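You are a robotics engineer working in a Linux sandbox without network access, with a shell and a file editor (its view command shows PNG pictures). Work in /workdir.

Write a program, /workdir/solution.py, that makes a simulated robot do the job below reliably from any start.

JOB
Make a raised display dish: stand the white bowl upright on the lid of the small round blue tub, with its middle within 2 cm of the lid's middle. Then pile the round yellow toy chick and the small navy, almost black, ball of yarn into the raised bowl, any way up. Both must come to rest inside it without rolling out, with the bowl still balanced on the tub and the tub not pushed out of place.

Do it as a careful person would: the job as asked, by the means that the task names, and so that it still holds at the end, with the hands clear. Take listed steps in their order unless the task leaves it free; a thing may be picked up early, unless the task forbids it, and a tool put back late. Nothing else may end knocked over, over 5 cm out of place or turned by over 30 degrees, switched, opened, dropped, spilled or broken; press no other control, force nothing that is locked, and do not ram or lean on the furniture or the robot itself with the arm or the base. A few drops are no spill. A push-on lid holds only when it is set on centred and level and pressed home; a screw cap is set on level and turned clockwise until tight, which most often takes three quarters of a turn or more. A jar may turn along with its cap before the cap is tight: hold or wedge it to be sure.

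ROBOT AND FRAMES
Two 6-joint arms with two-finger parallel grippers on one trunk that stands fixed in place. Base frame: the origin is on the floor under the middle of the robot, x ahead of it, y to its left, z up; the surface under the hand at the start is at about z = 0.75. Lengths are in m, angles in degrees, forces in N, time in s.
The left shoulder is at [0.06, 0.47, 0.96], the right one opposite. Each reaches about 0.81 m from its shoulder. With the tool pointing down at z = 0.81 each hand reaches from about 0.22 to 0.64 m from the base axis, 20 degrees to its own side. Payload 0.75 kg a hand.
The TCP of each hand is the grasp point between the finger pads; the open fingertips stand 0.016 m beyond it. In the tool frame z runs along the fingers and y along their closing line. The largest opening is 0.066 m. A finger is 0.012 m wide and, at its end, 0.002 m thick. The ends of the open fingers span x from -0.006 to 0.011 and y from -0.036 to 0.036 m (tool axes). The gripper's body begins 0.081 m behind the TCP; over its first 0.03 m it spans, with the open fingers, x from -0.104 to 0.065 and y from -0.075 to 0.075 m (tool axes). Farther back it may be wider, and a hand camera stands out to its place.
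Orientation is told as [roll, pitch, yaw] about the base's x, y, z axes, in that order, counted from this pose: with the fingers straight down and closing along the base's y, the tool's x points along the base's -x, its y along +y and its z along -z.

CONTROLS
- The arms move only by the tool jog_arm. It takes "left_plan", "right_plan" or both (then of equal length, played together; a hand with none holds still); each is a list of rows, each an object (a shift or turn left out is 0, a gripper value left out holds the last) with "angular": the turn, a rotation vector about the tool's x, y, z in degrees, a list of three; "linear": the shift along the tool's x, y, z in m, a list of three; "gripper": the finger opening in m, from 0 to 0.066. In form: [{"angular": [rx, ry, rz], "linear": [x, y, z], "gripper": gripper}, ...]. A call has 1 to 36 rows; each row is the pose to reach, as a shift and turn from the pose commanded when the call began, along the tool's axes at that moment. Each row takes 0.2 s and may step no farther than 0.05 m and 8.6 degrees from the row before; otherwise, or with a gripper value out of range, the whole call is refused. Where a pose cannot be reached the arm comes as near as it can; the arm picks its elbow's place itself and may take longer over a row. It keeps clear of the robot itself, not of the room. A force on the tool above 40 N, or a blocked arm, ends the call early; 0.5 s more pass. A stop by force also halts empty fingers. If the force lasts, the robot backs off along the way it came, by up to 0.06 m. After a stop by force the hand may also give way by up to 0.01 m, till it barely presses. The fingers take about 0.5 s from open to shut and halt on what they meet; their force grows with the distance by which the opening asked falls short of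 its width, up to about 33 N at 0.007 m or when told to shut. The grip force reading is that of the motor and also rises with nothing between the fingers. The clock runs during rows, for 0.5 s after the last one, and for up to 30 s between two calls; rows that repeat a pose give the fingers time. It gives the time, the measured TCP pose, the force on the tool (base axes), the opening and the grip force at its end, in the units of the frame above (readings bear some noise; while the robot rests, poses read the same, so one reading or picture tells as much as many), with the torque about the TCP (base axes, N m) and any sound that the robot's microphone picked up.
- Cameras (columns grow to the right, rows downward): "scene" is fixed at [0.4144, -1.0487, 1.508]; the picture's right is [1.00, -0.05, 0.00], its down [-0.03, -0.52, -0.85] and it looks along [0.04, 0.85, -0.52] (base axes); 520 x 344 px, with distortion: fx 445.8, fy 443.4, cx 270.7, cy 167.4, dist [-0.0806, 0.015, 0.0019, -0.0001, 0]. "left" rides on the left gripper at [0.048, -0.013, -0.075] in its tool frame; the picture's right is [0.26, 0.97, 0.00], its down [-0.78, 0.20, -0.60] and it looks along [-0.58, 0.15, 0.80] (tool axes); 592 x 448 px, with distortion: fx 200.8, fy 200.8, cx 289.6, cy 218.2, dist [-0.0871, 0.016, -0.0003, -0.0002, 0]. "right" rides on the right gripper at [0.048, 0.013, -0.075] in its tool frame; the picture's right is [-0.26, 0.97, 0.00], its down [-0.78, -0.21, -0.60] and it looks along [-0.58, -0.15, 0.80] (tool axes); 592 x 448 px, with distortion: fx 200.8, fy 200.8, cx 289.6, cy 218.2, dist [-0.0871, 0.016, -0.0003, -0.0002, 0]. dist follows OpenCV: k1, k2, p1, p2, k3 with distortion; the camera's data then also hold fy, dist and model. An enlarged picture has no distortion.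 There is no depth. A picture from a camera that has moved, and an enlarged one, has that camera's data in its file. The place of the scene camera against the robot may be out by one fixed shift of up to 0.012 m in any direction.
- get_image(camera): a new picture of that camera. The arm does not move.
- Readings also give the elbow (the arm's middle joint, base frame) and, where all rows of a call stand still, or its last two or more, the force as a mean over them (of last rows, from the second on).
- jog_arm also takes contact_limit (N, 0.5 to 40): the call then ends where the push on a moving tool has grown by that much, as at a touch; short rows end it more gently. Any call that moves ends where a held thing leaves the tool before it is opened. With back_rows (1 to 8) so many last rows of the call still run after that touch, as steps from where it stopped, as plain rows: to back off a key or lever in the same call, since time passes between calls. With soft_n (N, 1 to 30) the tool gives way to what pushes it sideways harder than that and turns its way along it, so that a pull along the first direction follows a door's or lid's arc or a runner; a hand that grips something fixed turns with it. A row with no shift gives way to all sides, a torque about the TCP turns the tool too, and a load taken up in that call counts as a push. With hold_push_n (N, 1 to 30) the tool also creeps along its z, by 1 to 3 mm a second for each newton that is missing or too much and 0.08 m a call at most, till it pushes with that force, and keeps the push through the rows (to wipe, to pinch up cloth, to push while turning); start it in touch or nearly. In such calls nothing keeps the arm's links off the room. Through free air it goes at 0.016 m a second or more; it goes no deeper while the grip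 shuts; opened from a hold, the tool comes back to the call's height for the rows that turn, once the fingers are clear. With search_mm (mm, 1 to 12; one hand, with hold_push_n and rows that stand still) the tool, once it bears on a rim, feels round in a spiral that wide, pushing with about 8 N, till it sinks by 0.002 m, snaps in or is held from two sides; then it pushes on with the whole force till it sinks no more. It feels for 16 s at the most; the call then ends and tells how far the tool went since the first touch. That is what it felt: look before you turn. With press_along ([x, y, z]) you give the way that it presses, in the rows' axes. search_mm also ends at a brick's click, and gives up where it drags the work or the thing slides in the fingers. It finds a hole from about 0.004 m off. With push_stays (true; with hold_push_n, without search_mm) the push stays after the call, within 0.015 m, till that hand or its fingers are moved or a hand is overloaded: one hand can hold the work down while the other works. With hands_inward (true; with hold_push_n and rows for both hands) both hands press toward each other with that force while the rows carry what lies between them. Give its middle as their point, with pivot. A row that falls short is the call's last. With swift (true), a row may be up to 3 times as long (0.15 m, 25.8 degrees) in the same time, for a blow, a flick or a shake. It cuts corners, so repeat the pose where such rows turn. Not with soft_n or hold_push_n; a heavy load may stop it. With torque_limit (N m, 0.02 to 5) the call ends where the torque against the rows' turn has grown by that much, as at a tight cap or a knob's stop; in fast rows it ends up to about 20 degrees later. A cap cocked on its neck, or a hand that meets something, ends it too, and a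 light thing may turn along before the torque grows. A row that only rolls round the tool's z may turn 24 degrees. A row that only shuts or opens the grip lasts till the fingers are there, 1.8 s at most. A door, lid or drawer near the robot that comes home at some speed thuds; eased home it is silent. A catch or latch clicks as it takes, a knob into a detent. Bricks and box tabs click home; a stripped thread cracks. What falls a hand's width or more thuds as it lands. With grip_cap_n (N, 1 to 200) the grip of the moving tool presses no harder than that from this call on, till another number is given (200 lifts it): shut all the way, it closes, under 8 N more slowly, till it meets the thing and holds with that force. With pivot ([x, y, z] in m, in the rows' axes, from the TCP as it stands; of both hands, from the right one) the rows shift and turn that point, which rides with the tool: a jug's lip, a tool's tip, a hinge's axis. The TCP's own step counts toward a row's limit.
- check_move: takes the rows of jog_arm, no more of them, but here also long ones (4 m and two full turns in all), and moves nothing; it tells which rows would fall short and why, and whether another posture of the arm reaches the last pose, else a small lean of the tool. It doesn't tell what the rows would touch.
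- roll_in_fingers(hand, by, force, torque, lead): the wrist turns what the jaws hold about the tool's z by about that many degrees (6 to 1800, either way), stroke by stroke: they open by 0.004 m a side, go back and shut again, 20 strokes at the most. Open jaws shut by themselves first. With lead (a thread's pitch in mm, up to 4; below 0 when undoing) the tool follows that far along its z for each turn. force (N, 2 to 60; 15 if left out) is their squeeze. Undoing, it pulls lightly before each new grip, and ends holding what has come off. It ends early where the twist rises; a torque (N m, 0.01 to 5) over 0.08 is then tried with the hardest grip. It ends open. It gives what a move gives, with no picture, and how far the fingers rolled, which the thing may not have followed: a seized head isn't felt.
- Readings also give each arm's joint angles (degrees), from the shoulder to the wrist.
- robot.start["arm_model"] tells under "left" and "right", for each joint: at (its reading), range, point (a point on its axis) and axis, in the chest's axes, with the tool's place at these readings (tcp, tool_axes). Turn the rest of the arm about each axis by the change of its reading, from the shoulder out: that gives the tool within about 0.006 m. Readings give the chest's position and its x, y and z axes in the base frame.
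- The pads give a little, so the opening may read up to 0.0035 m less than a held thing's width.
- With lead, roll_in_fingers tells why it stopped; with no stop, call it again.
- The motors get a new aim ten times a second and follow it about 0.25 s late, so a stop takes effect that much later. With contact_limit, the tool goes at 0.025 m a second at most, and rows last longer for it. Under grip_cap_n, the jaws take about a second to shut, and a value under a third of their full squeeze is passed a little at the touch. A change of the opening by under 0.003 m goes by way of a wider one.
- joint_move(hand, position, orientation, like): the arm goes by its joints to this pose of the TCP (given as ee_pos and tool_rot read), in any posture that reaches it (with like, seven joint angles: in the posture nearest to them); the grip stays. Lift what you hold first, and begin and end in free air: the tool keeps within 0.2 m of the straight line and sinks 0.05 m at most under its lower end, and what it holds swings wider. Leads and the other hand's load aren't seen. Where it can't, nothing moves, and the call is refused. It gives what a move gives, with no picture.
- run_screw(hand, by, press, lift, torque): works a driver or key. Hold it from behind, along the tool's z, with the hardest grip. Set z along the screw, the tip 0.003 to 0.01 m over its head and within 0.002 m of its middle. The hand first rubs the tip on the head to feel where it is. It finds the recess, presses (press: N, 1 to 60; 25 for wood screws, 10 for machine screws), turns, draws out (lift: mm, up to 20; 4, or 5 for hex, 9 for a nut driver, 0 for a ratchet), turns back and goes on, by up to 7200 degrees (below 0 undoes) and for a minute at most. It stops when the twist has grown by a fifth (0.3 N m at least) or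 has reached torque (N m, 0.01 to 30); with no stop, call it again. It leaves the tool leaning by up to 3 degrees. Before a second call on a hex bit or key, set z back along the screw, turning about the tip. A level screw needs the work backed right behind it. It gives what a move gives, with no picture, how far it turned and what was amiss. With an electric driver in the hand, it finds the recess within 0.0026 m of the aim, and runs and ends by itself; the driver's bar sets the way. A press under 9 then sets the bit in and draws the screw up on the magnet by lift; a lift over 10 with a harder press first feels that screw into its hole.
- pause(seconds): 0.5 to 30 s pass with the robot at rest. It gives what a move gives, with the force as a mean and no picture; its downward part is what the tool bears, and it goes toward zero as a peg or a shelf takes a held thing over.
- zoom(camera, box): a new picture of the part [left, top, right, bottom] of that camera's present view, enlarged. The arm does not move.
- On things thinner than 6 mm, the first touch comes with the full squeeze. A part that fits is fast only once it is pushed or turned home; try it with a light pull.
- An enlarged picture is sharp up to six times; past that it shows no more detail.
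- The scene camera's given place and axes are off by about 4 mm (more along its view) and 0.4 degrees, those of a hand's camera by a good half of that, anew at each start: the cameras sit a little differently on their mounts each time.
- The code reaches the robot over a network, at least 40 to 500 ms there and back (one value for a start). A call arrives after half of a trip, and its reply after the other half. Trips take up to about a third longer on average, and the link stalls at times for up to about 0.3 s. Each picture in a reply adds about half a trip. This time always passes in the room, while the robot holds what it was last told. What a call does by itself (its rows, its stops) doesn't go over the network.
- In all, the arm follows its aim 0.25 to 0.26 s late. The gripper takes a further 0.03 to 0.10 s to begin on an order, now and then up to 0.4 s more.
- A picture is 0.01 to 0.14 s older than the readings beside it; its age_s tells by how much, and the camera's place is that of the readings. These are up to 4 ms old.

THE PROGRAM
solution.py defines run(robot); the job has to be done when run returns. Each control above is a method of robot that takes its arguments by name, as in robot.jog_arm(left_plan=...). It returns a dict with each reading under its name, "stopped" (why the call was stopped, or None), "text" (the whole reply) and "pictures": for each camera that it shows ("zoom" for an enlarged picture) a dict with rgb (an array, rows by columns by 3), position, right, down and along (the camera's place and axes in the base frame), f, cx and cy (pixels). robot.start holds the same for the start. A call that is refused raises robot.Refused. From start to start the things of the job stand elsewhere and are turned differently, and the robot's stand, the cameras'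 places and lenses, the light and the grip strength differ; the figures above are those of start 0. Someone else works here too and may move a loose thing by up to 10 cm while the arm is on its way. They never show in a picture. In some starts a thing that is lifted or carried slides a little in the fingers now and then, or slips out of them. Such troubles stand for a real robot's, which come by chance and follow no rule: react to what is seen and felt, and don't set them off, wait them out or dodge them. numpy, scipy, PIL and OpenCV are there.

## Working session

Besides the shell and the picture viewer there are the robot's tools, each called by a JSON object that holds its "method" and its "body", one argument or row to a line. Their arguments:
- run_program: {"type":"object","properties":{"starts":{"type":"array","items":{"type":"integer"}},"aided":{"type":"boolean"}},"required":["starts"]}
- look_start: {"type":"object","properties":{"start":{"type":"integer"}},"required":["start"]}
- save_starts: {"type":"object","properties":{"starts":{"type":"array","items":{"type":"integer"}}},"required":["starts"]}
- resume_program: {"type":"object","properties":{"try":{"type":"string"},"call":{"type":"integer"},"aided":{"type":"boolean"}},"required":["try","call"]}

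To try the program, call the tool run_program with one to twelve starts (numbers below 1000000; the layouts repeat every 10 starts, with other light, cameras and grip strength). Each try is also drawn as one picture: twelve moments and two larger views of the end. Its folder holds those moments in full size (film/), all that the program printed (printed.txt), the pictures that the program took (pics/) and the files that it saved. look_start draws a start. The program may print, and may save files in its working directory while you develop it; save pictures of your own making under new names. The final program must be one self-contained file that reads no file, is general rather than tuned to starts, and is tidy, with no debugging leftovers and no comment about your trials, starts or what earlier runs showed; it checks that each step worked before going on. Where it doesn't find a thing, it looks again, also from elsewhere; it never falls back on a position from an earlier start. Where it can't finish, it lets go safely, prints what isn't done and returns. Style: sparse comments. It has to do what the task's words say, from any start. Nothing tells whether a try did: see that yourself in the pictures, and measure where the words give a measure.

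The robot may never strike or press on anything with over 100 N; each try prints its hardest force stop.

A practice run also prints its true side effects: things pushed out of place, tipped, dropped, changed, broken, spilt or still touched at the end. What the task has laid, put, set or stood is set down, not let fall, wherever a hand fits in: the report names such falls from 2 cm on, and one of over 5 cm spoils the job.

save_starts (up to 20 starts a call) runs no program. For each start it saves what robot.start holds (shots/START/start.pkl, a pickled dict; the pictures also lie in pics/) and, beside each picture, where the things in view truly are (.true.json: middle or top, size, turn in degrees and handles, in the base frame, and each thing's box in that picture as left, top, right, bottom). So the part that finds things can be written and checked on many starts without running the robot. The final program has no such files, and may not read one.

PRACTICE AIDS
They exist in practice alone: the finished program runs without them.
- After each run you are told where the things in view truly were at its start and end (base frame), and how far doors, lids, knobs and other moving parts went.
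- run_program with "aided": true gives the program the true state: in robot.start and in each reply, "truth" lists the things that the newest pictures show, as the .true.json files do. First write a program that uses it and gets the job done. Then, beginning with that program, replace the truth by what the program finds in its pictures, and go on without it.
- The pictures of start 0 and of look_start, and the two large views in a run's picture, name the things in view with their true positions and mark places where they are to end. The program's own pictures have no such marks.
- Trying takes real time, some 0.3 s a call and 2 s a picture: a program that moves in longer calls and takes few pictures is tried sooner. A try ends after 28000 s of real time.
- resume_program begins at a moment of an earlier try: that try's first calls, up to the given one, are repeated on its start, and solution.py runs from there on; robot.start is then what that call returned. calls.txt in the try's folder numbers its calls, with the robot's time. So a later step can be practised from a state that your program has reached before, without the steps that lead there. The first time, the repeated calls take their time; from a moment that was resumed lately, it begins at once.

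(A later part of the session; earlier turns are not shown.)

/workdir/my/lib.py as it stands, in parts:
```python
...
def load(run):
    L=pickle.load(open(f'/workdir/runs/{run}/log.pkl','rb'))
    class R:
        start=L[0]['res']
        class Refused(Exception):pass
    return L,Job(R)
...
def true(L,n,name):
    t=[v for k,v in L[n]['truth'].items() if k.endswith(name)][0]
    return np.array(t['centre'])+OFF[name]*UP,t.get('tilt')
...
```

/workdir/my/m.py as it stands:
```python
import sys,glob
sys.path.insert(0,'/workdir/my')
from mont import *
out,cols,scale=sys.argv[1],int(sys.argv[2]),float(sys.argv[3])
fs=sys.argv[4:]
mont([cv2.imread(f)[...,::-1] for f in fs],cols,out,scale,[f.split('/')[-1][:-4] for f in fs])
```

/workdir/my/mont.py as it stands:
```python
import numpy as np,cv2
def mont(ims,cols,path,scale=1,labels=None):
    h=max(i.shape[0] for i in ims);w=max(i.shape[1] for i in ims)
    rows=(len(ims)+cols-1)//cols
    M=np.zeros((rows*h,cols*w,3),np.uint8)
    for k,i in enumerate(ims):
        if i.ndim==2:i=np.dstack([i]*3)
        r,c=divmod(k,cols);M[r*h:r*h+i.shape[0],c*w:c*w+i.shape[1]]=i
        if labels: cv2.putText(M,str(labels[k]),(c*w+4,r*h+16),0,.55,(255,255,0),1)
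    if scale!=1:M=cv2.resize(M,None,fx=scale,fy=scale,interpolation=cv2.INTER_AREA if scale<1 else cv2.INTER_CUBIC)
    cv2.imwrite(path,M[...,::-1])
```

```bash
cd /workdir && grep -v "^      \(tub\|bowl\|ball\) ok" runs/012_start4/trace.txt | cut -c1-175
```

```text
0 LOOK  scene
      chick ok 0.89 1.00 inn [0 0 0] -> [404 329 780]  TRUE err [-9 13 0] tilt 0
0 LOOK  left
      chick ok 0.91 0.76 inn [-14 -33 -6] -> [401 321 780]  TRUE err [-12 5 -0] tilt 0
0 LOOK  right
1 MOVE peer/travel l 7.4 [424 174 960] err [-0 -1 0] lean 50 F [-11.4 3.3 1.1] w 0.0662
2 MOVE peer/travel l 9.0 [424 176 934] err [-1 1 1] lean 50 F [4.0 -1.7 5.5] w 0.0662
3 LOOK raise_bowl/peer left
4 MOVE pick/travel r 15.1 [280 -225 961] err [1 -1 1] lean 20 F [6.8 12.6 1.5] w 0.066
5 MOVE pick/travel r 17.1 [281 -223 890] err [1 1 -0] lean 19 F [0.3 3.2 6.7] w 0.066
6 LOOK close_in/watch right
      chick ok 1.00 1.00 inn [-50 -3 -28] -> [411 319 780]  TRUE err [-2 3 -0] tilt 0
7 MOVE pick/close_in r 19.9 [297 -225 848] err [-0 1 -0] lean 19 F [0.3 2.7 6.9] w 0.066
8 LOOK close_in/watch right
      chick ok 1.00 1.00 inn [1 -4 1] -> [412 320 780]  TRUE err [-1 4 0] tilt 0
9 MOVE pick/close_in r 22.9 [317 -230 799] err [2 -0 2] lean 19 F [-6.8 -8.1 6.3] w 0.066
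10 LOOK close_in/watch right
      chick ok 1.00 1.00 inn [1 -4 0] -> [412 319 780]  TRUE err [-1 3 0] tilt 0
11 GRIP r 26.2 [318 -231 799] (0.0,) w 0.0041 33.1 F [-3.7 -7.4 3.0]
12 MOVE raise_bowl/pick r 29.1 [314 -231 901] err [-1 -1 -3] lean 19 F [-0.1 -1.6 -12.3] w 0.0033
13 LOOK carry_bowl/measure_hold right
      HOLD bowl 0.69 [-5 -79 18] [-1.0 -18.4] tilt [0.4 1.5] at [394 -241 909] TRUE err [-2 6 3] tilt 6
14 MOVE raise_bowl/carry_bowl r 31.8 [314 -232 909] err [-0 -1 -1] lean 19 F [8.6 12.9 -7.5] w 0.0033
15 LOOK carry_bowl/measure_hold right
      HOLD bowl 0.69 [-5 -79 24] [-7.4 -18.2] tilt [1.3 6.8] at [396 -243 911] TRUE err [0 5 -2] tilt 5
16 MOVE raise_bowl/carry_bowl r 37.5 [389 -79 911] err [-1 -2 -4] lean 19 F [-12.9 -12.7 -4.4] w 0.0033
17 LOOK bring/raise_bowl left
18 LOOK lower_bowl/measure_hold right
      HOLD bowl 0.66 [-4 -78 29] [-8.8 -18.7] tilt [-0.3 2.0] at [438 -12 907] TRUE err [-2 7 -2] tilt 3
19 MOVE raise_bowl/lower_bowl r 40.8 [388 -78 892] err [-1 -0 -2] lean 21 F [2.1 2.0 4.3] w 0.0033
20 LOOK lower_bowl/measure_hold right
      HOLD bowl 0.66 [-4 -78 29] [-8.9 -18.5] tilt [0.1 0.3] at [438 -11 890] TRUE err [-1 6 -1] tilt 3
21 MOVE raise_bowl/lower_bowl r 43.9 [389 -79 878] err [0 -0 1] lean 21 F [2.6 2.2 5.3] w 0.0033
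22 GRIP r 45.9 [389 -79 877] (0.036,) w 0.0355 0.0 F [0.1 0.8 4.5]
23 MOVE let_go/withdraw r 48.4 [380 -103 947] err [-1 1 -0] lean 21 F [-1.4 -0.8 -9.9] w 0.0355
24 LOOK lower_bowl/let_go right
      LET GO bowl true shift [-2 -1 -1] tilt 2 0 to tub [-3 -5 60] tub [441 -13 818]
25 MOVE raise_bowl/park r 53.3 [149 -200 1001] err [-1 0 1] lean 1 F [5.4 12.7 1.3] w 0.0355
26 LOOK bring/raise_bowl scene
27 MOVE travel/rise l 56.5 [422 173 958] err [-2 -0 -2] lean 50 F [-0.9 0.7 -9.1] w 0.0662
28 MOVE pick/travel l 61.5 [416 319 959] err [1 1 -1] lean 0 F [-15.4 4.9 -5.0] w 0.0662
29 MOVE pick/travel l 63.4 [415 317 883] err [1 -1 1] lean 1 F [4.1 0.2 7.1] w 0.0662
30 LOOK close_in/watch left
      chick ok 0.81 1.00 inn [-1 1 1] -> [412 320 781]  TRUE err [-1 4 1] tilt 0
31 MOVE pick/close_in l 65.9 [415 318 835] err [1 -1 -2] lean 0 F [0.3 -1.5 5.8] w 0.0662
32 LOOK close_in/watch left
      chick ok 0.80 1.00 inn [-1 -0 0] -> [411 320 780]  TRUE err [-2 4 0] tilt 0
33 MOVE pick/close_in l 68.5 [411 318 781] err [-2 -1 -0] lean 0 F [-0.9 0.1 3.6] w 0.0662
34 LOOK close_in/watch left
      chick ok 0.79 1.00 inn [-1 -0 -0] -> [411 320 780]  TRUE err [-2 4 0] tilt 0
35 GRIP l 71.3 [410 317 781] (0.0,) w 0.0523 32.7 F [4.0 -1.7 5.4]
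36 MOVE pick/withdraw l 73.3 [412 318 821] err [1 1 0] lean 0 F [-2.4 1.6 -9.2] w 0.0523
37 LOOK lay/measure_hold left
      HOLD chick 0.74 [-2 1 4] [0.0 -0.1] tilt [-0.0 -0.1] at [413 318 817] TRUE err [-1 3 -3] tilt 0
  !! 38 stopped in row 8 (left hand): the held thing left the tool; the commanded pose is now the measured one ['heard: thud', 'stopped in row 8 (left hand): the held thing le
  SETBACK the left arm was stopped: stopped in row 8 (left hand): the held thing left the tool; the commanded pose is now the measured one
38 MOVE travel/rise l 76.6 [411 319 938] err [-1 0 0] lean 0 F [-0.3 -0.1 1.1] w 0.0001
  SETBACK the chick is not in the hand
39 MOVE park/rise l 78.0 [411 319 958] err [-0 1 -2] lean 0 F [-1.5 0.6 -9.4] w 0.0001
40 MOVE park_both/park l 81.5 [151 200 999] err [1 0 -1] lean 1 F [-3.1 10.5 -4.3] w 0.0001
41 LOOK take_stock scene
42 MOVE peer/travel l 86.3 [406 333 997] err [0 -3 0] lean 5 F [-15.2 5.0 -6.3] w 0.0001
43 LOOK search/peer left
      chick REJ 0.82 0.62 inn [99 115 1] -> [411 320 780]  TRUE err [-110 -114 4] tilt 84
      chick ok 0.82 0.62 inn [0 0 2] -> [511 435 780]  TRUE err [-10 1 4] tilt 84
44 MOVE pick/travel l 91.5 [510 435 960] err [-3 1 -0] lean 0 F [-18.7 1.0 -3.4] w 0.0001
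45 MOVE pick/travel l 93.4 [514 437 880] err [1 3 -1] lean 0 F [5.9 0.3 5.3] w 0.0001
46 GRIP l 95.0 [514 438 879] (0.066,) w 0.0662 0.1 F [5.1 1.0 5.4]
47 LOOK close_in/watch left
      chick ok 0.94 1.00 inn [2 2 -5] -> [512 437 778]  TRUE err [-9 3 2] tilt 84
48 MOVE pick/close_in l 97.4 [513 436 834] err [-1 -1 0] lean 0 F [5.9 -0.7 5.5] w 0.0662
49 LOOK close_in/watch left
      chick ok 0.92 1.00 inn [1 -0 -3] -> [512 437 777]  TRUE err [-9 3 1] tilt 84
50 MOVE pick/close_in l 100.1 [514 436 777] err [-0 -0 -0] lean 0 F [-0.8 0.1 4.5] w 0.0662
51 LOOK close_in/watch left
      chick ok 0.71 1.00 inn [1 -2 -4] -> [512 434 775]  TRUE err [-10 2 -1] tilt 84
52 GRIP l 102.6 [515 435 776] (0.0,) w 0.0317 32.9 F [4.9 -0.9 5.9]
53 MOVE pick/withdraw l 104.5 [516 435 813] err [2 -1 -3] lean 1 F [-2.4 -0.4 -8.6] w 0.0317
54 LOOK lay/measure_hold left
      HOLD chick 0.63 [-5 0 -4] [-0.0 -0.0] tilt [-0.1 0.6] at [522 433 817] TRUE err [-12 4 5] tilt 84
55 MOVE travel/rise l 108.3 [517 434 936] err [1 -1 -2] lean 1 F [-3.1 -0.4 -9.3] w 0.0317
56 MOVE lay/travel l 113.5 [426 -0 934] err [2 3 -4] lean 19 F [-15.8 21.5 -4.2] w 0.0317
57 LOOK lay/measure_hold left
      HOLD chick 0.56 [-6 1 -1] [0.0 -0.1] tilt [-12.4 14.6] at [430 -4 938] TRUE err [-10 9 -0] tilt 102
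58 MOVE bring/lay l 116.2 [439 -19 880] err [1 1 2] lean 20 F [-12.4 16.1 0.4] w 0.0317
59 MOVE bring/lay l 118.5 [445 -28 854] err [2 -1 -0] lean 20 F [-18.0 23.8 0.2] w 0.0317
60 GRIP l 120.5 [445 -28 855] (0.055999999999999994,) w 0.0559 0.0 F [-19.1 23.9 -0.1]
61 MOVE let_go/withdraw l 123.1 [429 -9 923] err [0 -1 -2] lean 20 F [17.4 -21.7 -1.0] w 0.0559
62 LOOK lay/let_go left
      LET GO chick true shift [-1 2 -6] tilt 103 107 to tub [16 -25 34] tub [441 -13 818]
      chick ok 0.95 1.00 inn [1 -3 -8] -> [446 -31 851]  TRUE err [-11 7 -1] tilt 107
63 MOVE travel/rise l 127.4 [428 -9 964] err [0 -1 4] lean 20 F [-3.4 2.7 -9.6] w 0.0559
64 MOVE pick/travel l 130.9 [306 232 964] err [-1 1 4] lean 1 F [10.1 -12.0 1.2] w 0.0559
65 MOVE pick/travel l 132.9 [307 233 872] err [0 1 -1] lean 0 F [0.7 -1.0 5.1] w 0.0559
66 GRIP l 134.3 [307 233 872] (0.066,) w 0.0657 0.1 F [-1.1 1.5 2.9]
67 LOOK close_in/watch left
68 MOVE pick/close_in l 136.8 [307 233 830] err [1 1 3] lean 0 F [4.2 -1.8 6.1] w 0.0657
69 LOOK close_in/watch left
70 MOVE pick/close_in l 139.5 [306 234 769] err [0 1 -3] lean 0 F [-2.2 2.7 4.5] w 0.0657
71 MOVE pick/close_in l 140.9 [305 233 770] err [-1 0 -2] lean 0 F [9.4 -8.5 -7.8] w 0.0657
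72 LOOK close_in/watch left
73 GRIP l 143.6 [305 232 771] (0.0,) w 0.0288 30.8 F [2.0 -1.2 -2.5]
74 MOVE pick/withdraw l 145.5 [306 231 814] err [1 -1 2] lean 0 F [-1.4 2.5 -11.3] w 0.0284
75 LOOK lay/measure_hold left
      HOLD ball 0.69 [-3 0 7] [0.1 -0.0] tilt [-0.5 0.1] at [308 229 807] TRUE err [0 0 -8] tilt 45
76 MOVE travel/rise l 149.4 [306 230 941] err [0 -2 2] lean 0 F [-1.0 1.0 -9.4] w 0.0284
77 MOVE lay/travel l 152.8 [408 17 936] err [-1 -1 -2] lean 10 F [-17.3 22.2 -6.3] w 0.0284
78 LOOK lay/measure_hold left
      HOLD ball 0.69 [0 0 2] [0.0 -0.0] tilt [-5.9 7.6] at [408 17 935] TRUE err [-2 3 -2] tilt 39
79 MOVE lay/travel l 155.5 [410 15 939] err [-1 -1 0] lean 10 F [-16.2 18.0 -4.6] w 0.0284
80 LOOK lay/measure_hold left
      HOLD ball 0.69 [-3 0 7] [0.1 -0.0] tilt [-6.1 7.8] at [413 12 933] TRUE err [1 -0 -7] tilt 39
81 MOVE lay/travel l 158.2 [407 19 931] err [-1 0 -8] lean 9 F [18.4 -25.9 1.7] w 0.0284
82 LOOK lay/measure_hold left
      HOLD ball 0.68 [-2 0 4] [0.0 -0.0] tilt [-5.5 7.0] at [409 18 927] TRUE err [-1 1 -4] tilt 40
83 MOVE bring/lay l 160.8 [415 13 901] err [2 0 6] lean 10 F [2.8 -5.6 6.7] w 0.0284
84 MOVE bring/lay l 162.1 [414 14 893] err [1 2 -2] lean 10 F [5.4 -6.5 4.8] w 0.0284
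85 MOVE bring/lay l 164.5 [415 11 871] err [-1 2 0] lean 10 F [4.5 -4.9 5.8] w 0.0284
86 GRIP l 166.6 [413 12 867] (0.0652,) w 0.0649 0.0 F [-13.8 18.0 -0.7]
87 MOVE let_go/withdraw l 169.0 [403 22 931] err [-3 0 -6] lean 9 F [-1.5 3.6 -8.0] w 0.0649
88 LOOK lay/let_go left
      LET GO ball true shift [2 -5 -24] tilt 39 44 to tub [-22 17 29] tub [441 -13 818]
      chick ok 0.95 1.00 inn [6 -5 -7] -> [448 -31 848]  TRUE err [-9 7 -4] tilt 107
89 MOVE park/rise l 171.1 [402 22 959] err [-1 -0 -1] lean 9 F [-2.6 4.0 -9.0] w 0.0649
90 MOVE park_both/park l 174.6 [149 202 1002] err [-1 2 2] lean 1 F [5.3 -13.2 1.1] w 0.0649
91 LOOK take_stock scene
      chick ok 0.66 1.00 inn [8 4 8] -> [449 -32 845]  TRUE err [-8 6 -7] tilt 107
END {'tub': '[437 -10 817]', 'ball': '[416 8 847]', 'bowl': '[434 -14 879]', 'chick': '[449 -32 846]'} [0.7 0.1 -0.8 -2.9 2.3 -1.1] [-0.1 -0.0 0.2 1.6 0.4 6.1] [1 -6 -5] cpu 2
```

View /workdir/runs/012_start4/film.png

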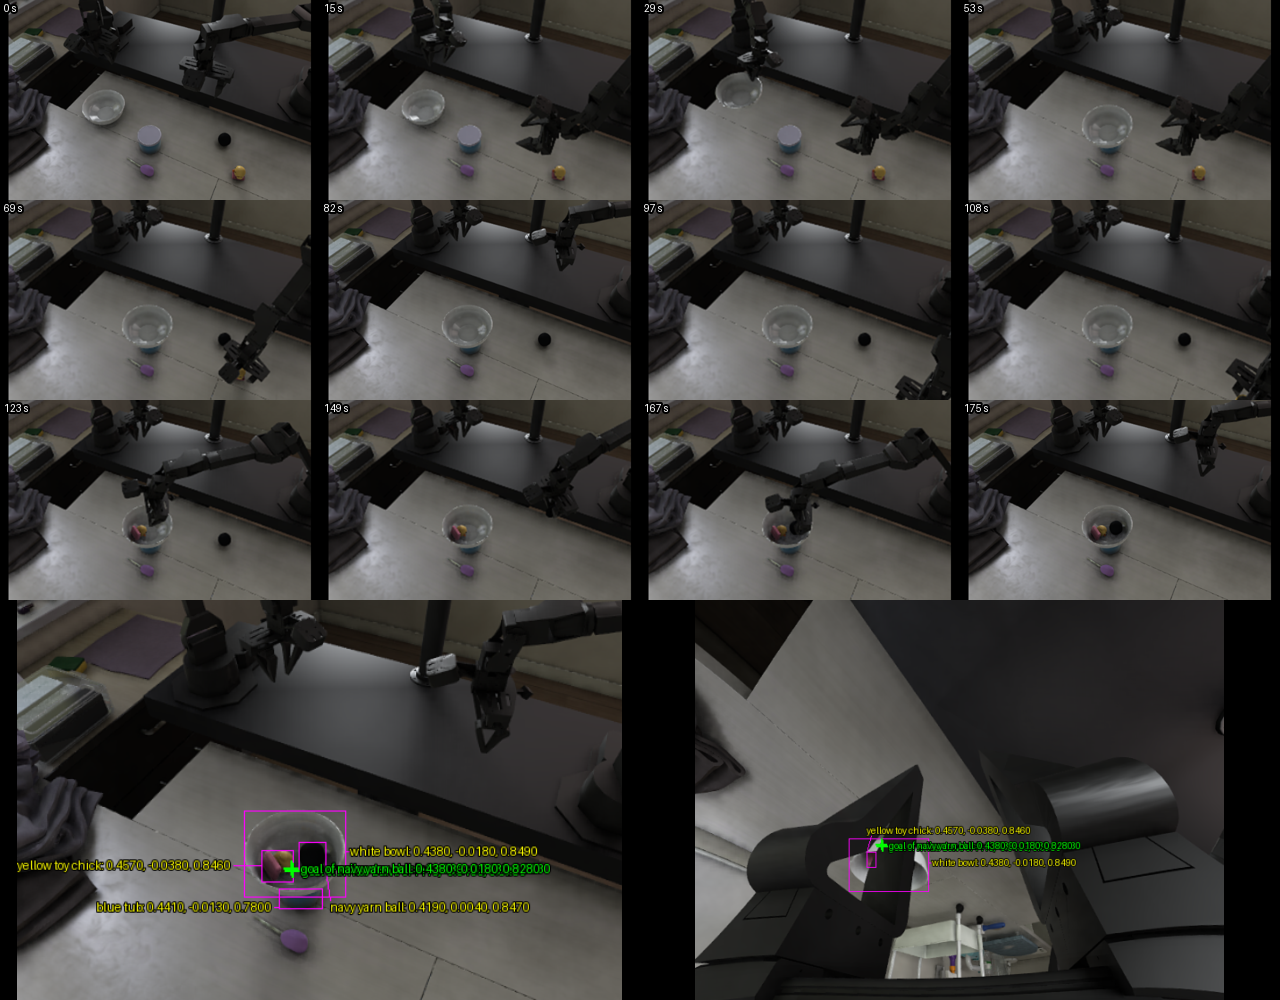

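```bash
cd /workdir && python3 my/m.py /tmp/a.png 3 0.8 runs/012_start4/dbg_03{0,2,4,7}_left.jpg runs/012_start4/dbg_049_left.jpg runs/012_start4/dbg_075_left.jpg; grep -H "GRIP.*(0.0,)\|LET GO" runs/01[12]_start*/trace.txt | cut -c1-150; python3 -c "
import json,glob
for f in glob.glob('shots/4/pics/*scene*.true.json'):
    for t in json.load(open(f)) if isinstance(json.load(open(f)),list) else json.load(open(f)).get('things'): print(t)
"
```

```text
runs/011_start0/trace.txt:11 GRIP r 24.6 [451 -224 796] (0.0,) w 0.0039 33.0 F [-9.6 -6.9 0.8]
runs/011_start0/trace.txt:      LET GO bowl true shift [0 1 0] tilt 1 0 to tub [1 -3 60] tub [558 14 818]
runs/011_start0/trace.txt:34 GRIP l 66.0 [581 119 782] (0.0,) w 0.0341 31.9 F [-16.7 9.7 3.4]
runs/011_start0/trace.txt:      LET GO chick true shift [6 -4 -11] tilt 18 0 to tub [-1 -1 38] tub [558 14 818]
runs/011_start0/trace.txt:54 GRIP l 100.4 [445 160 773] (0.0,) w 0.0278 29.7 F [5.0 -4.4 9.1]
runs/011_start0/trace.txt:      LET GO ball true shift [4 -5 -26] tilt 63 59 to tub [27 -30 33] tub [558 14 818]
runs/011_start3/trace.txt:11 GRIP r 24.8 [297 -148 795] (0.0,) w 0.0047 33.0 F [1.9 3.9 4.1]
runs/011_start3/trace.txt:      LET GO bowl true shift [-2 0 -1] tilt 2 0 to tub [0 -6 60] tub [361 5 818]
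runs/011_start3/trace.txt:34 GRIP l 71.4 [501 240 781] (0.0,) w 0.0344 33.0 F [-0.8 0.1 5.8]
runs/011_start3/trace.txt:      LET GO chick true shift [-3 3 -5] tilt 10 0 to tub [6 -15 38] tub [361 5 818]
runs/011_start3/trace.txt:54 GRIP l 111.5 [390 154 775] (0.0,) w 0.03 29.4 F [-9.9 9.9 4.8]
runs/011_start3/trace.txt:      LET GO ball true shift [4 -8 -20] tilt 41 60 to tub [-19 23 32] tub [361 5 818]
runs/011_start6/trace.txt:18 GRIP r 39.5 [514 -216 796] (0.0,) w 0.0033 33.1 F [-10.0 -5.4 4.0]
runs/011_start6/trace.txt:      LET GO bowl true shift [0 -1 -1] tilt 2 0 to tub [-3 -2 60] tub [463 11 818]
runs/011_start6/trace.txt:43 GRIP l 88.8 [458 305 782] (0.0,) w 0.0336 32.5 F [2.0 -0.8 5.3]
runs/011_start6/trace.txt:      LET GO chick true shift [0 -1 -3] tilt 25 15 to tub [13 -21 41] tub [463 10 818]
runs/011_start6/trace.txt:63 GRIP l 128.8 [323 57 774] (0.0,) w 0.0257 30.5 F [-2.6 5.6 4.1]
runs/011_start6/trace.txt:      LET GO ball true shift [-1 -1 -11] tilt 39 39 to tub [-25 19 29] tub [463 10 818]
runs/012_start1/trace.txt:18 GRIP r 35.8 [378 -153 797] (0.0,) w 0.0038 33.0 F [-4.9 -7.2 4.8]
runs/012_start1/trace.txt:      LET GO bowl true shift [0 0 -1] tilt 1 0 to tub [-3 0 60] tub [356 105 818]
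runs/012_start1/trace.txt:43 GRIP l 78.5 [430 226 781] (0.0,) w 0.0474 32.1 F [-4.3 3.2 6.0]
runs/012_start1/trace.txt:      LET GO chick true shift [-1 0 1] tilt 0 0 to tub [-2 -6 38] tub [356 105 818]
runs/012_start1/trace.txt:63 GRIP l 114.1 [303 270 773] (0.0,) w 0.0291 28.7 F [-0.7 1.4 10.9]
runs/012_start1/trace.txt:      LET GO ball true shift [6 -8 -17] tilt 45 60 to tub [-23 28 32] tub [356 105 818]
runs/012_start2/trace.txt:12 GRIP r 23.6 [468 -262 794] (0.0,) w 0.0038 27.4 F [4.2 2.8 7.6]
runs/012_start2/trace.txt:      LET GO bowl true shift [0 -2 -2] tilt 3 0 to tub [-4 -4 60] tub [583 4 818]
runs/012_start2/trace.txt:38 GRIP l 73.9 [641 184 783] (0.0,) w 0.0361 26.7 F [-13.9 4.6 4.1]
runs/012_start2/trace.txt:      LET GO chick true shift [3 -2 -11] tilt 7 0 to tub [-4 -3 38] tub [583 4 818]
runs/012_start2/trace.txt:58 GRIP l 111.2 [460 64 775] (0.0,) w 0.0281 23.9 F [-12.6 11.8 4.2]
runs/012_start2/trace.txt:      LET GO ball true shift [-4 -32 -42] tilt 40 72 to tub [-40 -12 31] tub [583 4 818]
runs/012_start4/trace.txt:11 GRIP r 26.2 [318 -231 799] (0.0,) w 0.0041 33.1 F [-3.7 -7.4 3.0]
runs/012_start4/trace.txt:      LET GO bowl true shift [-2 -1 -1] tilt 2 0 to tub [-3 -5 60] tub [441 -13 818]
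runs/012_start4/trace.txt:35 GRIP l 71.3 [410 317 781] (0.0,) w 0.0523 32.7 F [4.0 -1.7 5.4]
runs/012_start4/trace.txt:52 GRIP l 102.6 [515 435 776] (0.0,) w 0.0317 32.9 F [4.9 -0.9 5.9]
runs/012_start4/trace.txt:      LET GO chick true shift [-1 2 -6] tilt 103 107 to tub [16 -25 34] tub [441 -13 818]
runs/012_start4/trace.txt:73 GRIP l 143.6 [305 232 771] (0.0,) w 0.0288 30.8 F [2.0 -1.2 -2.5]
runs/012_start4/trace.txt:      LET GO ball true shift [2 -5 -24] tilt 39 44 to tub [-22 17 29] tub [441 -13 818]
runs/012_start5/trace.txt:11 GRIP r 24.0 [284 -255 798] (0.0,) w 0.0034 30.9 F [0.6 3.8 5.7]
runs/012_start5/trace.txt:      LET GO bowl true shift [0 0 -3] tilt 2 0 to tub [-7 -6 60] tub [562 -35 818]
runs/012_start5/trace.txt:34 GRIP l 72.2 [569 138 782] (0.0,) w 0.0354 31.1 F [-20.0 11.5 4.1]
runs/012_start5/trace.txt:      LET GO chick true shift [7 -4 -8] tilt 21 0 to tub [-13 -23 38] tub [562 -35 818]
runs/012_start5/trace.txt:56 GRIP l 116.8 [331 189 773] (0.0,) w 0.0306 29.2 F [4.5 -6.2 8.4]
runs/012_start5/trace.txt:      LET GO ball true shift [8 -5 -38] tilt 18 32 to tub [-29 16 30] tub [562 -35 818]
runs/012_start7/trace.txt:11 GRIP r 23.9 [380 -344 796] (0.0,) w 0.0048 21.7 F [-7.0 -3.8 1.3]
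runs/012_start7/trace.txt:      LET GO bowl true shift [0 -1 -1] tilt 2 0 to tub [-12 -4 60] tub [504 -121 818]
runs/012_start7/trace.txt:34 GRIP l 67.0 [562 108 783] (0.0,) w 0.0341 21.6 F [1.8 -1.5 2.5]
runs/012_start7/trace.txt:      LET GO chick true shift [-1 0 -6] tilt 20 0 to tub [-210 163 -38] tub [504 -121 818]
runs/012_start7/trace.txt:56 GRIP r 108.9 [294 40 781] (0.0,) w 0.0368 21.3 F [0.2 -2.3 0.7]
runs/012_start7/trace.txt:      LET GO chick true shift [-2 -3 -9] tilt 10 11 to tub [4 4 40] tub [504 -121 818]
runs/012_start7/trace.txt:78 GRIP r 146.7 [370 -53 775] (0.0,) w 0.0333 18.3 F [-6.9 -8.7 4.0]
runs/012_start7/trace.txt:      LET GO ball true shift [15 5 -18] tilt 48 88 to tub [-27 -23 32] tub [504 -121 818]
runs/012_start8/trace.txt:18 GRIP r 33.1 [308 -307 796] (0.0,) w 0.0035 27.2 F [-2.9 -3.1 6.7]
runs/012_start8/trace.txt:      LET GO bowl true shift [1 -2 -1] tilt 2 0 to tub [2 -5 60] tub [399 -45 818]
runs/012_start8/trace.txt:41 GRIP l 74.3 [365 270 781] (0.0,) w 0.0347 26.2 F [-3.2 2.2 5.8]
runs/012_start8/trace.txt:      LET GO chick true shift [-2 -3 -7] tilt 25 12 to tub [11 -23 40] tub [399 -45 818]
runs/012_start8/trace.txt:61 GRIP l 107.5 [336 118 771] (0.0,) w 0.0295 24.2 F [3.6 -4.2 7.9]
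runs/012_start8/trace.txt:      LET GO ball true shift [5 -8 -17] tilt 35 63 to tub [-14 15 29] tub [399 -45 818]
runs/012_start9/trace.txt:13 GRIP r 29.0 [454 -226 796] (0.0,) w 0.0033 32.8 F [3.5 1.8 -1.1]
runs/012_start9/trace.txt:      LET GO bowl true shift [-1 0 -3] tilt 2 0 to tub [-6 -5 60] tub [566 -49 818]
runs/012_start9/trace.txt:38 GRIP l 79.5 [442 111 783] (0.0,) w 0.0361 32.6 F [-3.4 2.5 7.0]
runs/012_start9/trace.txt:      LET GO chick true shift [0 1 -11] tilt 1 0 to tub [-276 12 -38] tub [566 -49 818]
runs/012_start9/trace.txt:58 GRIP r 122.6 [289 -35 780] (0.0,) w 0.0367 33.1 F [-0.7 -0.6 7.3]
runs/012_start9/trace.txt:      LET GO chick true shift [1 1 -6] tilt 30 12 to tub [13 10 41] tub [566 -49 818]
runs/012_start9/trace.txt:78 GRIP r 160.8 [384 57 775] (0.0,) w 0.0307 29.8 F [-5.9 -10.5 2.6]
runs/012_start9/trace.txt:      LET GO ball true shift [1 0 -19] tilt 49 46 to tub [-29 -26 30] tub [566 -49 818]
{'name': 'white bowl', 'centre': [0.394, -0.25, 0.781], 'size': [0.17, 0.166, 0.061], 'yaw': -110.0, 'tilt': 0, 'foot_top_z': [0.75, 0.811], 'box': [126, 154, 200, 215]}
{'name': 'blue tub lid', 'centre': [0.44, -0.013, 0.814], 'size': [0.086, 0.086, 0.008], 'yaw': -88.0, 'tilt': 0, 'foot_top_z': [0.81, 0.818], 'box': [221, 215, 263, 252]}
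{'name': 'yellow toy chick', 'centre': [0.413, 0.316, 0.774], 'size': [0.04, 0.042, 0.049], 'yaw': 16.0, 'tilt': 0, 'foot_top_z': [0.75, 0.799], 'box': [384, 285, 408, 311]}
{'name': 'navy yarn ball', 'centre': [0.306, 0.229, 0.772], 'size': [0.05, 0.05, 0.046], 'yaw': 123.0, 'tilt': 45, 'foot_top_z': [0.732, 0.811], 'box': [360, 228, 382, 252]}
{'name': 'blue tub', 'centre': [0.44, -0.013, 0.78], 'size': [0.082, 0.08, 0.06], 'yaw': -88.0, 'tilt': 0, 'foot_top_z': [0.75, 0.81], 'box': [223, 240, 262, 265]}
{'name': 'purple toy tulip', 'centre': [0.541, 0.001, 0.767], 'size': [0.11, 0.034, 0.034], 'yaw': -86.0, 'tilt': 65, 'foot_top_z': [0.742, 0.792], 'box': [203, 271, 250, 304]}
```

View /tmp/a.png

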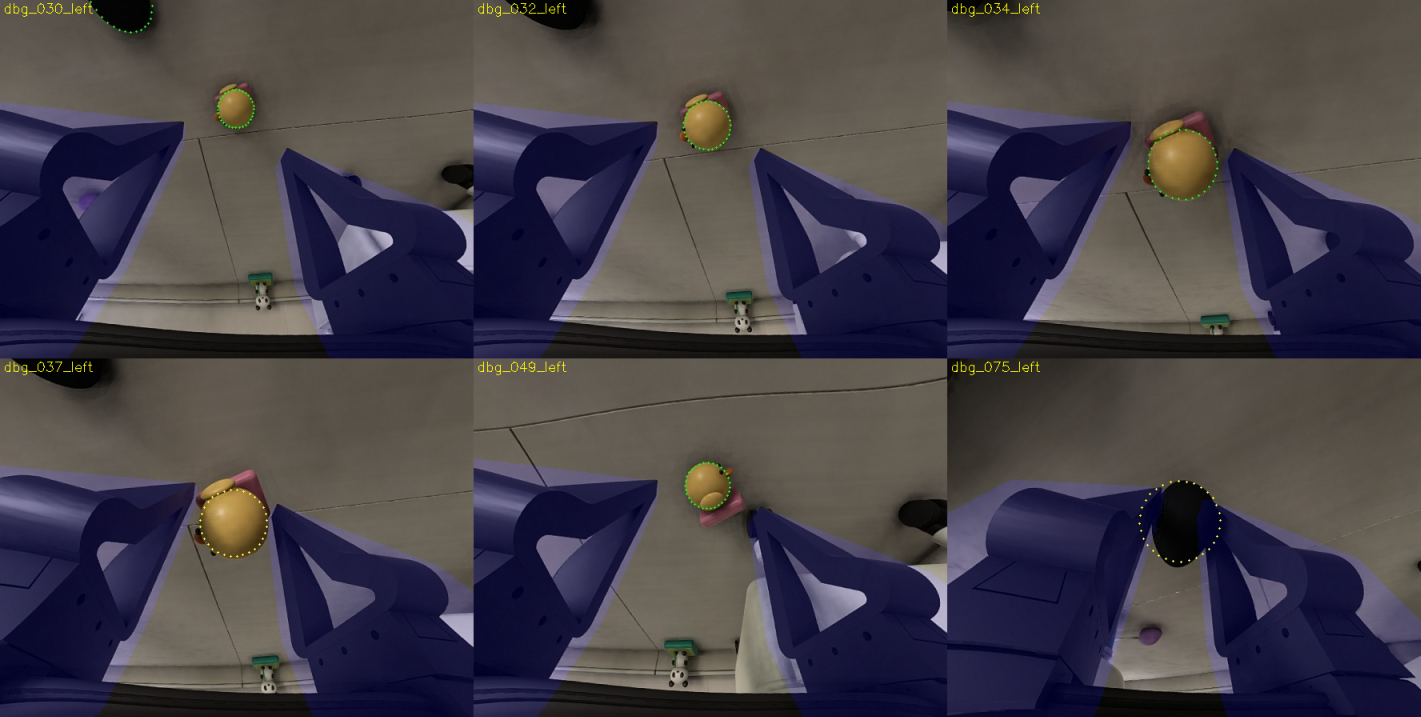

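```bash
cd /workdir && grep -v "^      \(chick\|ball\) ok" runs/012_start7/trace.txt | head -56 | cut -c1-150; for f in runs/01[12]_start*/trace.txt; do echo $f; grep -B12 "LET GO bowl" $f | grep "HOLD" | tail -1 | cut -c1-150;  grep -B30 "LET GO bowl" $f | grep " tub ok" | tail -1; grep -A5 "LET GO bowl" $f | grep "bowl " | grep -v "MOVE\|LOOK"| cut -c1-150; done
```

```text
0 LOOK  scene
      tub ok 1.00 1.00 inn [0 0 0] -> [511 -134 818]  TRUE err [8 -12 0] tilt 0
      bowl ok 0.79 1.00 inn [0 0 0] -> [449 -395 810] [0.0 -0.0] TRUE err [9 -8 -0] tilt 0
0 LOOK  left
      tub ok 0.77 0.50 inn [-2 3 4] -> [511 -133 818]  TRUE err [8 -11 0] tilt 0
0 LOOK  right
      bowl ok 0.75 1.00 inn [-22 12 3] -> [437 -389 810] [0.7 -0.5] TRUE err [-3 -2 -0] tilt 0
1 MOVE peer/travel l 7.5 [492 58 960] err [-0 0 -0] lean 51 F [-16.5 9.0 -1.3] w 0.0659
2 MOVE peer/travel l 8.9 [491 59 932] err [-1 1 -2] lean 50 F [4.4 -0.9 5.3] w 0.0659
3 LOOK raise_bowl/peer left
      tub ok 0.99 1.00 inn [-6 -1 -8] -> [499 -127 818]  TRUE err [-4 -5 -0] tilt 0
4 MOVE pick/travel r 13.7 [345 -329 959] err [0 0 -1] lean 19 F [-0.3 -0.4 5.5] w 0.0659
5 MOVE pick/travel r 15.3 [347 -329 892] err [2 -0 1] lean 19 F [1.6 2.8 7.9] w 0.0659
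6 LOOK close_in/watch right
      tub ok 1.00 1.00 inn [7 -7 -2] -> [502 -129 818]  TRUE err [-1 -7 0] tilt 0
      bowl ok 0.84 0.90 inn [-1 -7 4] -> [440 -390 810] [0.4 -0.0] TRUE err [-0 -3 -0] tilt 0
7 MOVE pick/close_in r 17.9 [360 -336 848] err [-1 1 0] lean 19 F [0.3 1.9 7.5] w 0.0659
8 LOOK close_in/watch right
      tub ok 1.00 1.00 inn [2 2 0] -> [502 -127 818]  TRUE err [-1 -5 0] tilt 0
      bowl ok 0.84 0.87 inn [0 -1 1] -> [440 -390 810] [-3.6 1.6] TRUE err [-0 -3 -0] tilt 0
9 MOVE pick/close_in r 20.7 [377 -346 796] err [1 1 0] lean 19 F [-10.5 -5.4 5.2] w 0.0659
10 LOOK close_in/watch right
      tub ok 1.00 1.00 inn [3 3 1] -> [501 -127 818]  TRUE err [-2 -5 0] tilt 0
      bowl ok 0.69 0.75 inn [0 -1 -0] -> [440 -390 810] [-0.8 -0.2] TRUE err [-0 -3 -0] tilt 0
11 GRIP r 23.9 [380 -344 796] (0.0,) w 0.0048 21.7 F [-7.0 -3.8 1.3]
12 MOVE raise_bowl/pick r 26.8 [374 -348 901] err [-2 -2 -3] lean 19 F [0.3 -1.4 -14.4] w 0.0048
13 LOOK carry_bowl/measure_hold right
      HOLD bowl 0.49 [4 -78 16] [-0.6 -18.5] tilt [0.9 1.0] at [438 -395 911] TRUE err [3 -4 -2] tilt 2
14 MOVE raise_bowl/carry_bowl r 32.9 [435 -174 904] err [-1 -1 -4] lean 18 F [-10.7 -7.2 -2.3] w 0.0049
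15 LOOK bring/raise_bowl left
      tub ok 0.83 1.00 inn [1 -1 -2] -> [501 -127 818]  TRUE err [-2 -5 0] tilt 0
16 LOOK lower_bowl/measure_hold right
      HOLD bowl 0.64 [3 -78 16] [-0.3 -18.8] tilt [0.8 0.4] at [500 -128 913] TRUE err [9 -3 -0] tilt 3
17 MOVE raise_bowl/lower_bowl r 36.0 [436 -173 880] err [-1 -1 -2] lean 19 F [2.5 2.5 4.5] w 0.0048
18 LOOK lower_bowl/measure_hold right
      HOLD bowl 0.62 [4 -78 18] [-0.7 -18.3] tilt [-0.2 0.1] at [501 -127 889] TRUE err [10 -3 -2] tilt 3
19 MOVE raise_bowl/lower_bowl r 39.1 [436 -174 869] err [0 -1 1] lean 19 F [1.0 1.9 4.4] w 0.0048
20 GRIP r 41.6 [436 -175 868] (0.036,) w 0.0359 0.1 F [2.2 2.3 0.9]
21 MOVE let_go/withdraw r 44.1 [419 -189 938] err [1 1 -0] lean 19 F [-1.0 0.6 -9.0] w 0.0359
22 LOOK lower_bowl/let_go right
      LET GO bowl true shift [0 -1 -1] tilt 2 0 to tub [-12 -4 60] tub [504 -121 818]
      bowl ok 0.90 0.85 inn [-3 -2 2] -> [498 -130 878] [-0.6 -1.1] TRUE err [6 -5 -0] tilt 0
23 MOVE park/rise r 45.8 [419 -189 960] err [0 -0 0] lean 19 F [-0.9 1.0 -9.9] w 0.0359
24 MOVE raise_bowl/park r 49.6 [151 -200 1002] err [1 0 2] lean 1 F [5.0 12.8 1.8] w 0.0359
25 LOOK bring/raise_bowl scene
      bowl ok 0.76 1.00 inn [-7 -1 1] -> [493 -129 878] [0.4 -0.4] TRUE err [1 -4 -0] tilt 0
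26 MOVE travel/rise l 53.9 [493 58 958] err [-2 -1 -2] lean 51 F [-2.7 -1.2 -7.8] w 0.0659
27 MOVE pick/travel l 57.7 [532 130 962] err [1 -1 2] lean 21 F [-18.0 13.5 -4.7] w 0.0659
28 MOVE pick/travel l 59.6 [529 130 875] err [-2 -0 -1] lean 20 F [4.7 -1.7 5.9] w 0.0659
29 LOOK close_in/watch left
30 MOVE pick/close_in l 61.9 [542 120 832] err [-1 -0 -2] lean 20 F [-15.0 11.3 3.0] w 0.0659
31 LOOK close_in/watch left
32 MOVE pick/close_in l 64.5 [559 109 782] err [0 -1 0] lean 20 F [-16.6 10.6 5.0] w 0.0659
33 LOOK close_in/watch left
34 GRIP l 67.0 [562 108 783] (0.0,) w 0.0341 21.6 F [1.8 -1.5 2.5]
35 MOVE pick/withdraw l 68.8 [551 115 823] err [2 -1 -0] lean 21 F [18.5 -14.4 -7.0] w 0.0341
runs/011_start0/trace.txt
      HOLD bowl 0.57 [8 -77 12] [0.1 -18.1] tilt [0.8 0.9] at [554 13 886] TRUE err [-2 4 -2] tilt 2
      tub ok 0.82 0.72 inn [1 -3 -3] -> [556 14 818]  TRUE err [-1 -1 -0] tilt 0
      LET GO bowl true shift [0 1 0] tilt 1 0 to tub [1 -3 60] tub [558 14 818]
      bowl ok 0.84 0.81 inn [1 -1 2] -> [558 12 878] [1.2 -0.4] TRUE err [-1 1 -0] tilt 0
      bowl ok 0.77 1.00 inn [0 -6 1] -> [558 10 878] [0.5 -0.3] TRUE err [-1 -1 -0] tilt 0
runs/011_start3/trace.txt
      HOLD bowl 0.66 [4 -78 14] [-0.1 -18.5] tilt [0.5 0.7] at [353 3 892] TRUE err [-8 6 -2] tilt 3
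      tub ok 0.78 1.00 inn [2 -4 -3] -> [354 5 817]  TRUE err [-6 0 -1] tilt 0
      LET GO bowl true shift [-2 0 -1] tilt 2 0 to tub [0 -6 60] tub [361 5 818]
      bowl ok 0.90 0.84 inn [-0 -1 1] -> [354 4 878] [0.0 -0.7] TRUE err [-7 5 -0] tilt 0
      bowl ok 0.75 1.00 inn [1 -5 -1] -> [355 -0 878] [0.7 -0.5] TRUE err [-6 1 -0] tilt 0
runs/011_start6/trace.txt
      HOLD bowl 0.69 [-3 -77 15] [-0.2 -18.9] tilt [0.1 0.2] at [464 11 896] TRUE err [2 3 -0] tilt 2
      tub ok 0.80 1.00 inn [0 -2 -4] -> [462 11 818]  TRUE err [-1 2 0] tilt 0
      LET GO bowl true shift [0 -1 -1] tilt 2 0 to tub [-3 -2 60] tub [463 11 818]
      bowl ok 0.85 0.85 inn [-3 -4 2] -> [459 10 878] [0.3 -0.8] TRUE err [-1 1 -0] tilt 0
      bowl ok 0.84 1.00 inn [2 -0 2] -> [460 11 878] [0.0 -0.3] TRUE err [0 2 -0] tilt 0
runs/012_start1/trace.txt
      HOLD bowl 0.65 [2 -77 16] [0.1 -18.9] tilt [-0.5 0.0] at [358 108 896] TRUE err [4 3 -2] tilt 2
      tub ok 0.91 0.75 inn [1 3 -1] -> [357 107 818]  TRUE err [1 2 -0] tilt 0
      LET GO bowl true shift [0 0 -1] tilt 1 0 to tub [-3 0 60] tub [356 105 818]
      bowl ok 0.93 0.85 inn [-3 -4 1] -> [354 105 878] [-0.1 -1.0] TRUE err [1 0 -0] tilt 0
      bowl ok 0.95 1.00 inn [2 -0 1] -> [356 105 878] [0.3 -0.7] TRUE err [3 0 -0] tilt 0
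runs/012_start2/trace.txt
      HOLD bowl 0.66 [-3 -78 26] [-0.4 -18.3] tilt [0.2 0.6] at [580 3 891] TRUE err [1 3 -4] tilt 4
      tub ok 0.84 1.00 inn [6 -2 -3] -> [580 4 818]  TRUE err [-3 -1 -0] tilt 0
      LET GO bowl true shift [0 -2 -2] tilt 3 0 to tub [-4 -4 60] tub [583 4 818]
      bowl ok 0.91 0.85 inn [-6 -8 2] -> [574 -0 878] [-0.1 -0.8] TRUE err [-5 -0 -0] tilt 0
      bowl ok 0.78 1.00 inn [2 -2 -1] -> [576 -1 878] [-1.1 -0.0] TRUE err [-3 -1 -0] tilt 0
runs/012_start4/trace.txt
      HOLD bowl 0.66 [-4 -78 29] [-8.9 -18.5] tilt [0.1 0.3] at [438 -11 890] TRUE err [-1 6 -1] tilt 3
      tub ok 0.89 0.84 inn [-0 1 0] -> [438 -11 817]  TRUE err [-2 2 -1] tilt 0
      LET GO bowl true shift [-2 -1 -1] tilt 2 0 to tub [-3 -5 60] tub [441 -13 818]
      bowl ok 0.90 0.85 inn [-5 -1 2] -> [435 -12 878] [-0.2 -1.2] TRUE err [-3 6 -0] tilt 0
      bowl ok 0.83 1.00 inn [2 -2 2] -> [435 -15 878] [-0.4 0.5] TRUE err [-3 3 -0] tilt 0
runs/012_start5/trace.txt
      HOLD bowl 0.69 [1 -79 19] [-0.5 -17.8] tilt [0.4 0.4] at [556 -34 891] TRUE err [0 10 -6] tilt 3
      tub ok 0.84 0.78 inn [1 -4 -3] -> [556 -33 817]  TRUE err [-6 2 -1] tilt 0
      LET GO bowl true shift [0 0 -3] tilt 2 0 to tub [-7 -6 60] tub [562 -35 818]
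      bowl ok 0.85 0.84 inn [-5 -3 -1] -> [551 -33 878] [-0.3 -0.9] TRUE err [-4 8 -0] tilt 0
      bowl ok 0.89 1.00 inn [-1 -4 -0] -> [550 -37 878] [0.2 -0.5] TRUE err [-5 4 -0] tilt 0
runs/012_start7/trace.txt
      HOLD bowl 0.62 [4 -78 18] [-0.7 -18.3] tilt [-0.2 0.1] at [501 -127 889] TRUE err [10 -3 -2] tilt 3
      tub ok 0.83 1.00 inn [1 -1 -2] -> [501 -127 818]  TRUE err [-2 -5 0] tilt 0
      LET GO bowl true shift [0 -1 -1] tilt 2 0 to tub [-12 -4 60] tub [504 -121 818]
      bowl ok 0.90 0.85 inn [-3 -2 2] -> [498 -130 878] [-0.6 -1.1] TRUE err [6 -5 -0] tilt 0
      bowl ok 0.76 1.00 inn [-7 -1 1] -> [493 -129 878] [0.4 -0.4] TRUE err [1 -4 -0] tilt 0
runs/012_start8/trace.txt
      HOLD bowl 0.66 [-3 -78 16] [-0.5 -18.3] tilt [-0.0 0.5] at [400 -46 888] TRUE err [2 4 -0] tilt 3
      tub ok 0.87 1.00 inn [-1 3 -1] -> [401 -45 818]  TRUE err [2 1 -0] tilt 0
      LET GO bowl true shift [1 -2 -1] tilt 2 0 to tub [2 -5 60] tub [399 -45 818]
      bowl ok 0.81 0.83 inn [1 -3 4] -> [403 -48 878] [0.8 -0.8] TRUE err [2 2 -0] tilt 0
      bowl ok 0.82 1.00 inn [-0 -1 -0] -> [403 -49 878] [1.4 1.0] TRUE err [2 1 -0] tilt 0
runs/012_start9/trace.txt
      HOLD bowl 0.68 [3 -78 19] [-0.3 -18.2] tilt [0.4 0.1] at [557 -49 888] TRUE err [-1 3 -5] tilt 3
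      tub ok 0.82 1.00 inn [2 -5 -5] -> [560 -52 818]  TRUE err [-6 -3 0] tilt 0
      LET GO bowl true shift [-1 0 -3] tilt 2 0 to tub [-6 -5 60] tub [566 -49 818]
      bowl ok 0.88 0.84 inn [-5 -3 1] -> [556 -54 878] [-0.1 -0.8] TRUE err [-4 0 -0] tilt 0
```

```bash
cd /workdir && for f in runs/01[12]_start*/trace.txt; do echo $f; awk '/LOOK lay\/measure_hold/{buf=""} /^      /{buf=buf" |"substr($0,7,22)} /MOVE bring\/lay/{if(buf!="")print buf; buf=""}' $f; done; cat my/ed.py my/p1.py my/lib.py
```

```text
runs/011_start0/trace.txt
 |bowl ok 0.79 0.72 inn  |HOLD chick 0.68 [7 0 1
 |bowl ok 0.57 0.54 inn  |chick ok 0.80 1.00 inn |HOLD ball 0.71 [-1 -0 
runs/011_start3/trace.txt
 |HOLD chick 0.68 [0 0 3
 |HOLD ball 0.73 [-4 -0 
runs/011_start6/trace.txt
 |HOLD chick 0.76 [5 -0 
 |HOLD ball 0.67 [-0 0 4
runs/012_start1/trace.txt
 |HOLD chick 0.56 [4 3 0
 |HOLD ball 0.51 [-3 0 1
runs/012_start2/trace.txt
 |bowl ok 0.82 0.71 inn  |HOLD chick 0.71 [-0 -0
 |bowl ok 0.78 0.61 inn  |HOLD ball 0.69 [-3 -0 
runs/012_start4/trace.txt
 |HOLD chick 0.56 [-6 1 
 |HOLD ball 0.68 [-2 0 4
runs/012_start5/trace.txt
 |bowl ok 0.68 0.67 inn  |HOLD chick 0.80 [2 0 4
 |bowl ok 0.64 0.64 inn  |HOLD ball 0.72 [-3 1 1
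runs/012_start7/trace.txt
 |HOLD chick 0.67 [3 -0 
 |HOLD ball 0.58 [-2 -1 
runs/012_start8/trace.txt
 |HOLD chick 0.67 [-1 0 
 |HOLD ball 0.69 [-4 -0 
runs/012_start9/trace.txt
 |HOLD chick 0.81 [0 -1 
 |HOLD ball 0.71 [-1 -1 
def sub(f,*pairs):
    f='/workdir/'+f
    s=open(f).read()
    for a,b in pairs:
        assert s.count(a)==1,(f,a,s.count(a))
        s=s.replace(a,b)
    open(f,'w').write(s)
def between(f,a,b,new):
    f='/workdir/'+f
    s=open(f).read();i=s.index(a);k=s.index(b,i+1) if b else len(s)
    open(f,'w').write(s[:i]+new+s[k:])
import sys,pickle,json,time;sys.path.insert(0,'my')
from sol import *
np.set_printoptions(precision=3,suppress=True,linewidth=200)
def desc(arm,pl,c):
    if pl is None:return 'None'
    q=arm.posture(*pl[1:]);return 'c%.1f lean%.0f j4=%.0f j5=%.0f d%s'%(pl[0],np.degrees(np.arccos(-pl[2][2,2])),q[4],q[5],((pl[1]-c)*1000).round())
for i in range(10):
    S=pickle.load(open(f'shots/{i}/start.pkl','rb'))
    T={t['name'].split()[-1]:np.array(t['centre']) for c in('scene','left','right') for t in json.load(open(f'shots/{i}/pics/000_{c}.true.json'))['things']}
    class R:start=S
    j=Job(R);w=j.world;t=time.time()
    for n in HEIGHT:w.assume(n,at_height(T[n],TABLE+HEIGHT[n]),.01,.01)
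    L,Rr=j.arms.values()
    print(i,'bowl',desc(Rr,j.plan_grip(Rr,'bowl',w['bowl']),w['bowl']),'|',desc(Rr,j.plan_grip(Rr,'bowl',j.seat()),j.seat()))
    w.assume('bowl',j.seat(),.01,.01)
    for n in TOYS:
        a,b=j.plan_lay(L,n),j.plan_lay(Rr,n)
        print('  ',n,desc(L,j.plan_grip(L,n,w[n]),w[n]),'| L',desc(L,a,w['bowl']),'| R',desc(Rr,b,w['bowl'])[:12],'%.1fs'%(time.time()-t))
        w.assume(n,at_height((a or b)[1],LID+BOWL_FLOOR+HEIGHT[n]),.01,.01)
import pickle,json,sys,glob,time
sys.path.insert(0,'/workdir/my')
from sol import *
from mont import mont
np.set_printoptions(precision=1,suppress=True,linewidth=200)
OFF={'bowl':.0293,'tub':.038,'chick':.006,'ball':0.0005}
def load(run):
    L=pickle.load(open(f'/workdir/runs/{run}/log.pkl','rb'))
    class R:
        start=L[0]['res']
        class Refused(Exception):pass
    return L,Job(R)
def at(L,j,n):
    e=L[n];j.link.state=e['state'];w=j.world
    k=max(i for i in range(n+1) if 'world' in L[i])
    w.mean,w.cov,w.known=L[k]['world']['mean'].copy(),L[k]['world']['cov'].copy(),set(L[k]['world']['known'])
    for s,a in j.arms.items():a.offset=w[s][:6];w.last_joints[s]=a.reading()
    P=e['res'].get('pictures') or {}
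    if len(P)==1:
        (c,pic),=P.items();c=e['kw']['camera']
        return w.view(c,pic),pic['rgb']
def true(L,n,name):
    t=[v for k,v in L[n]['truth'].items() if k.endswith(name)][0]
    return np.array(t['centre'])+OFF[name]*UP,t.get('tilt')
def big(rgb,k=2,g=1.5):
    return cv2.resize(np.clip(rgb*g,0,255).astype(np.uint8),None,fx=k,fy=k,interpolation=cv2.INTER_CUBIC)
def dots(im,v,pts,col,k=2,r=1):
    for q in v.project(pts):cv2.circle(im,((q+.5)*k-.5).round().astype(int).tolist(),r,col,-1)
```

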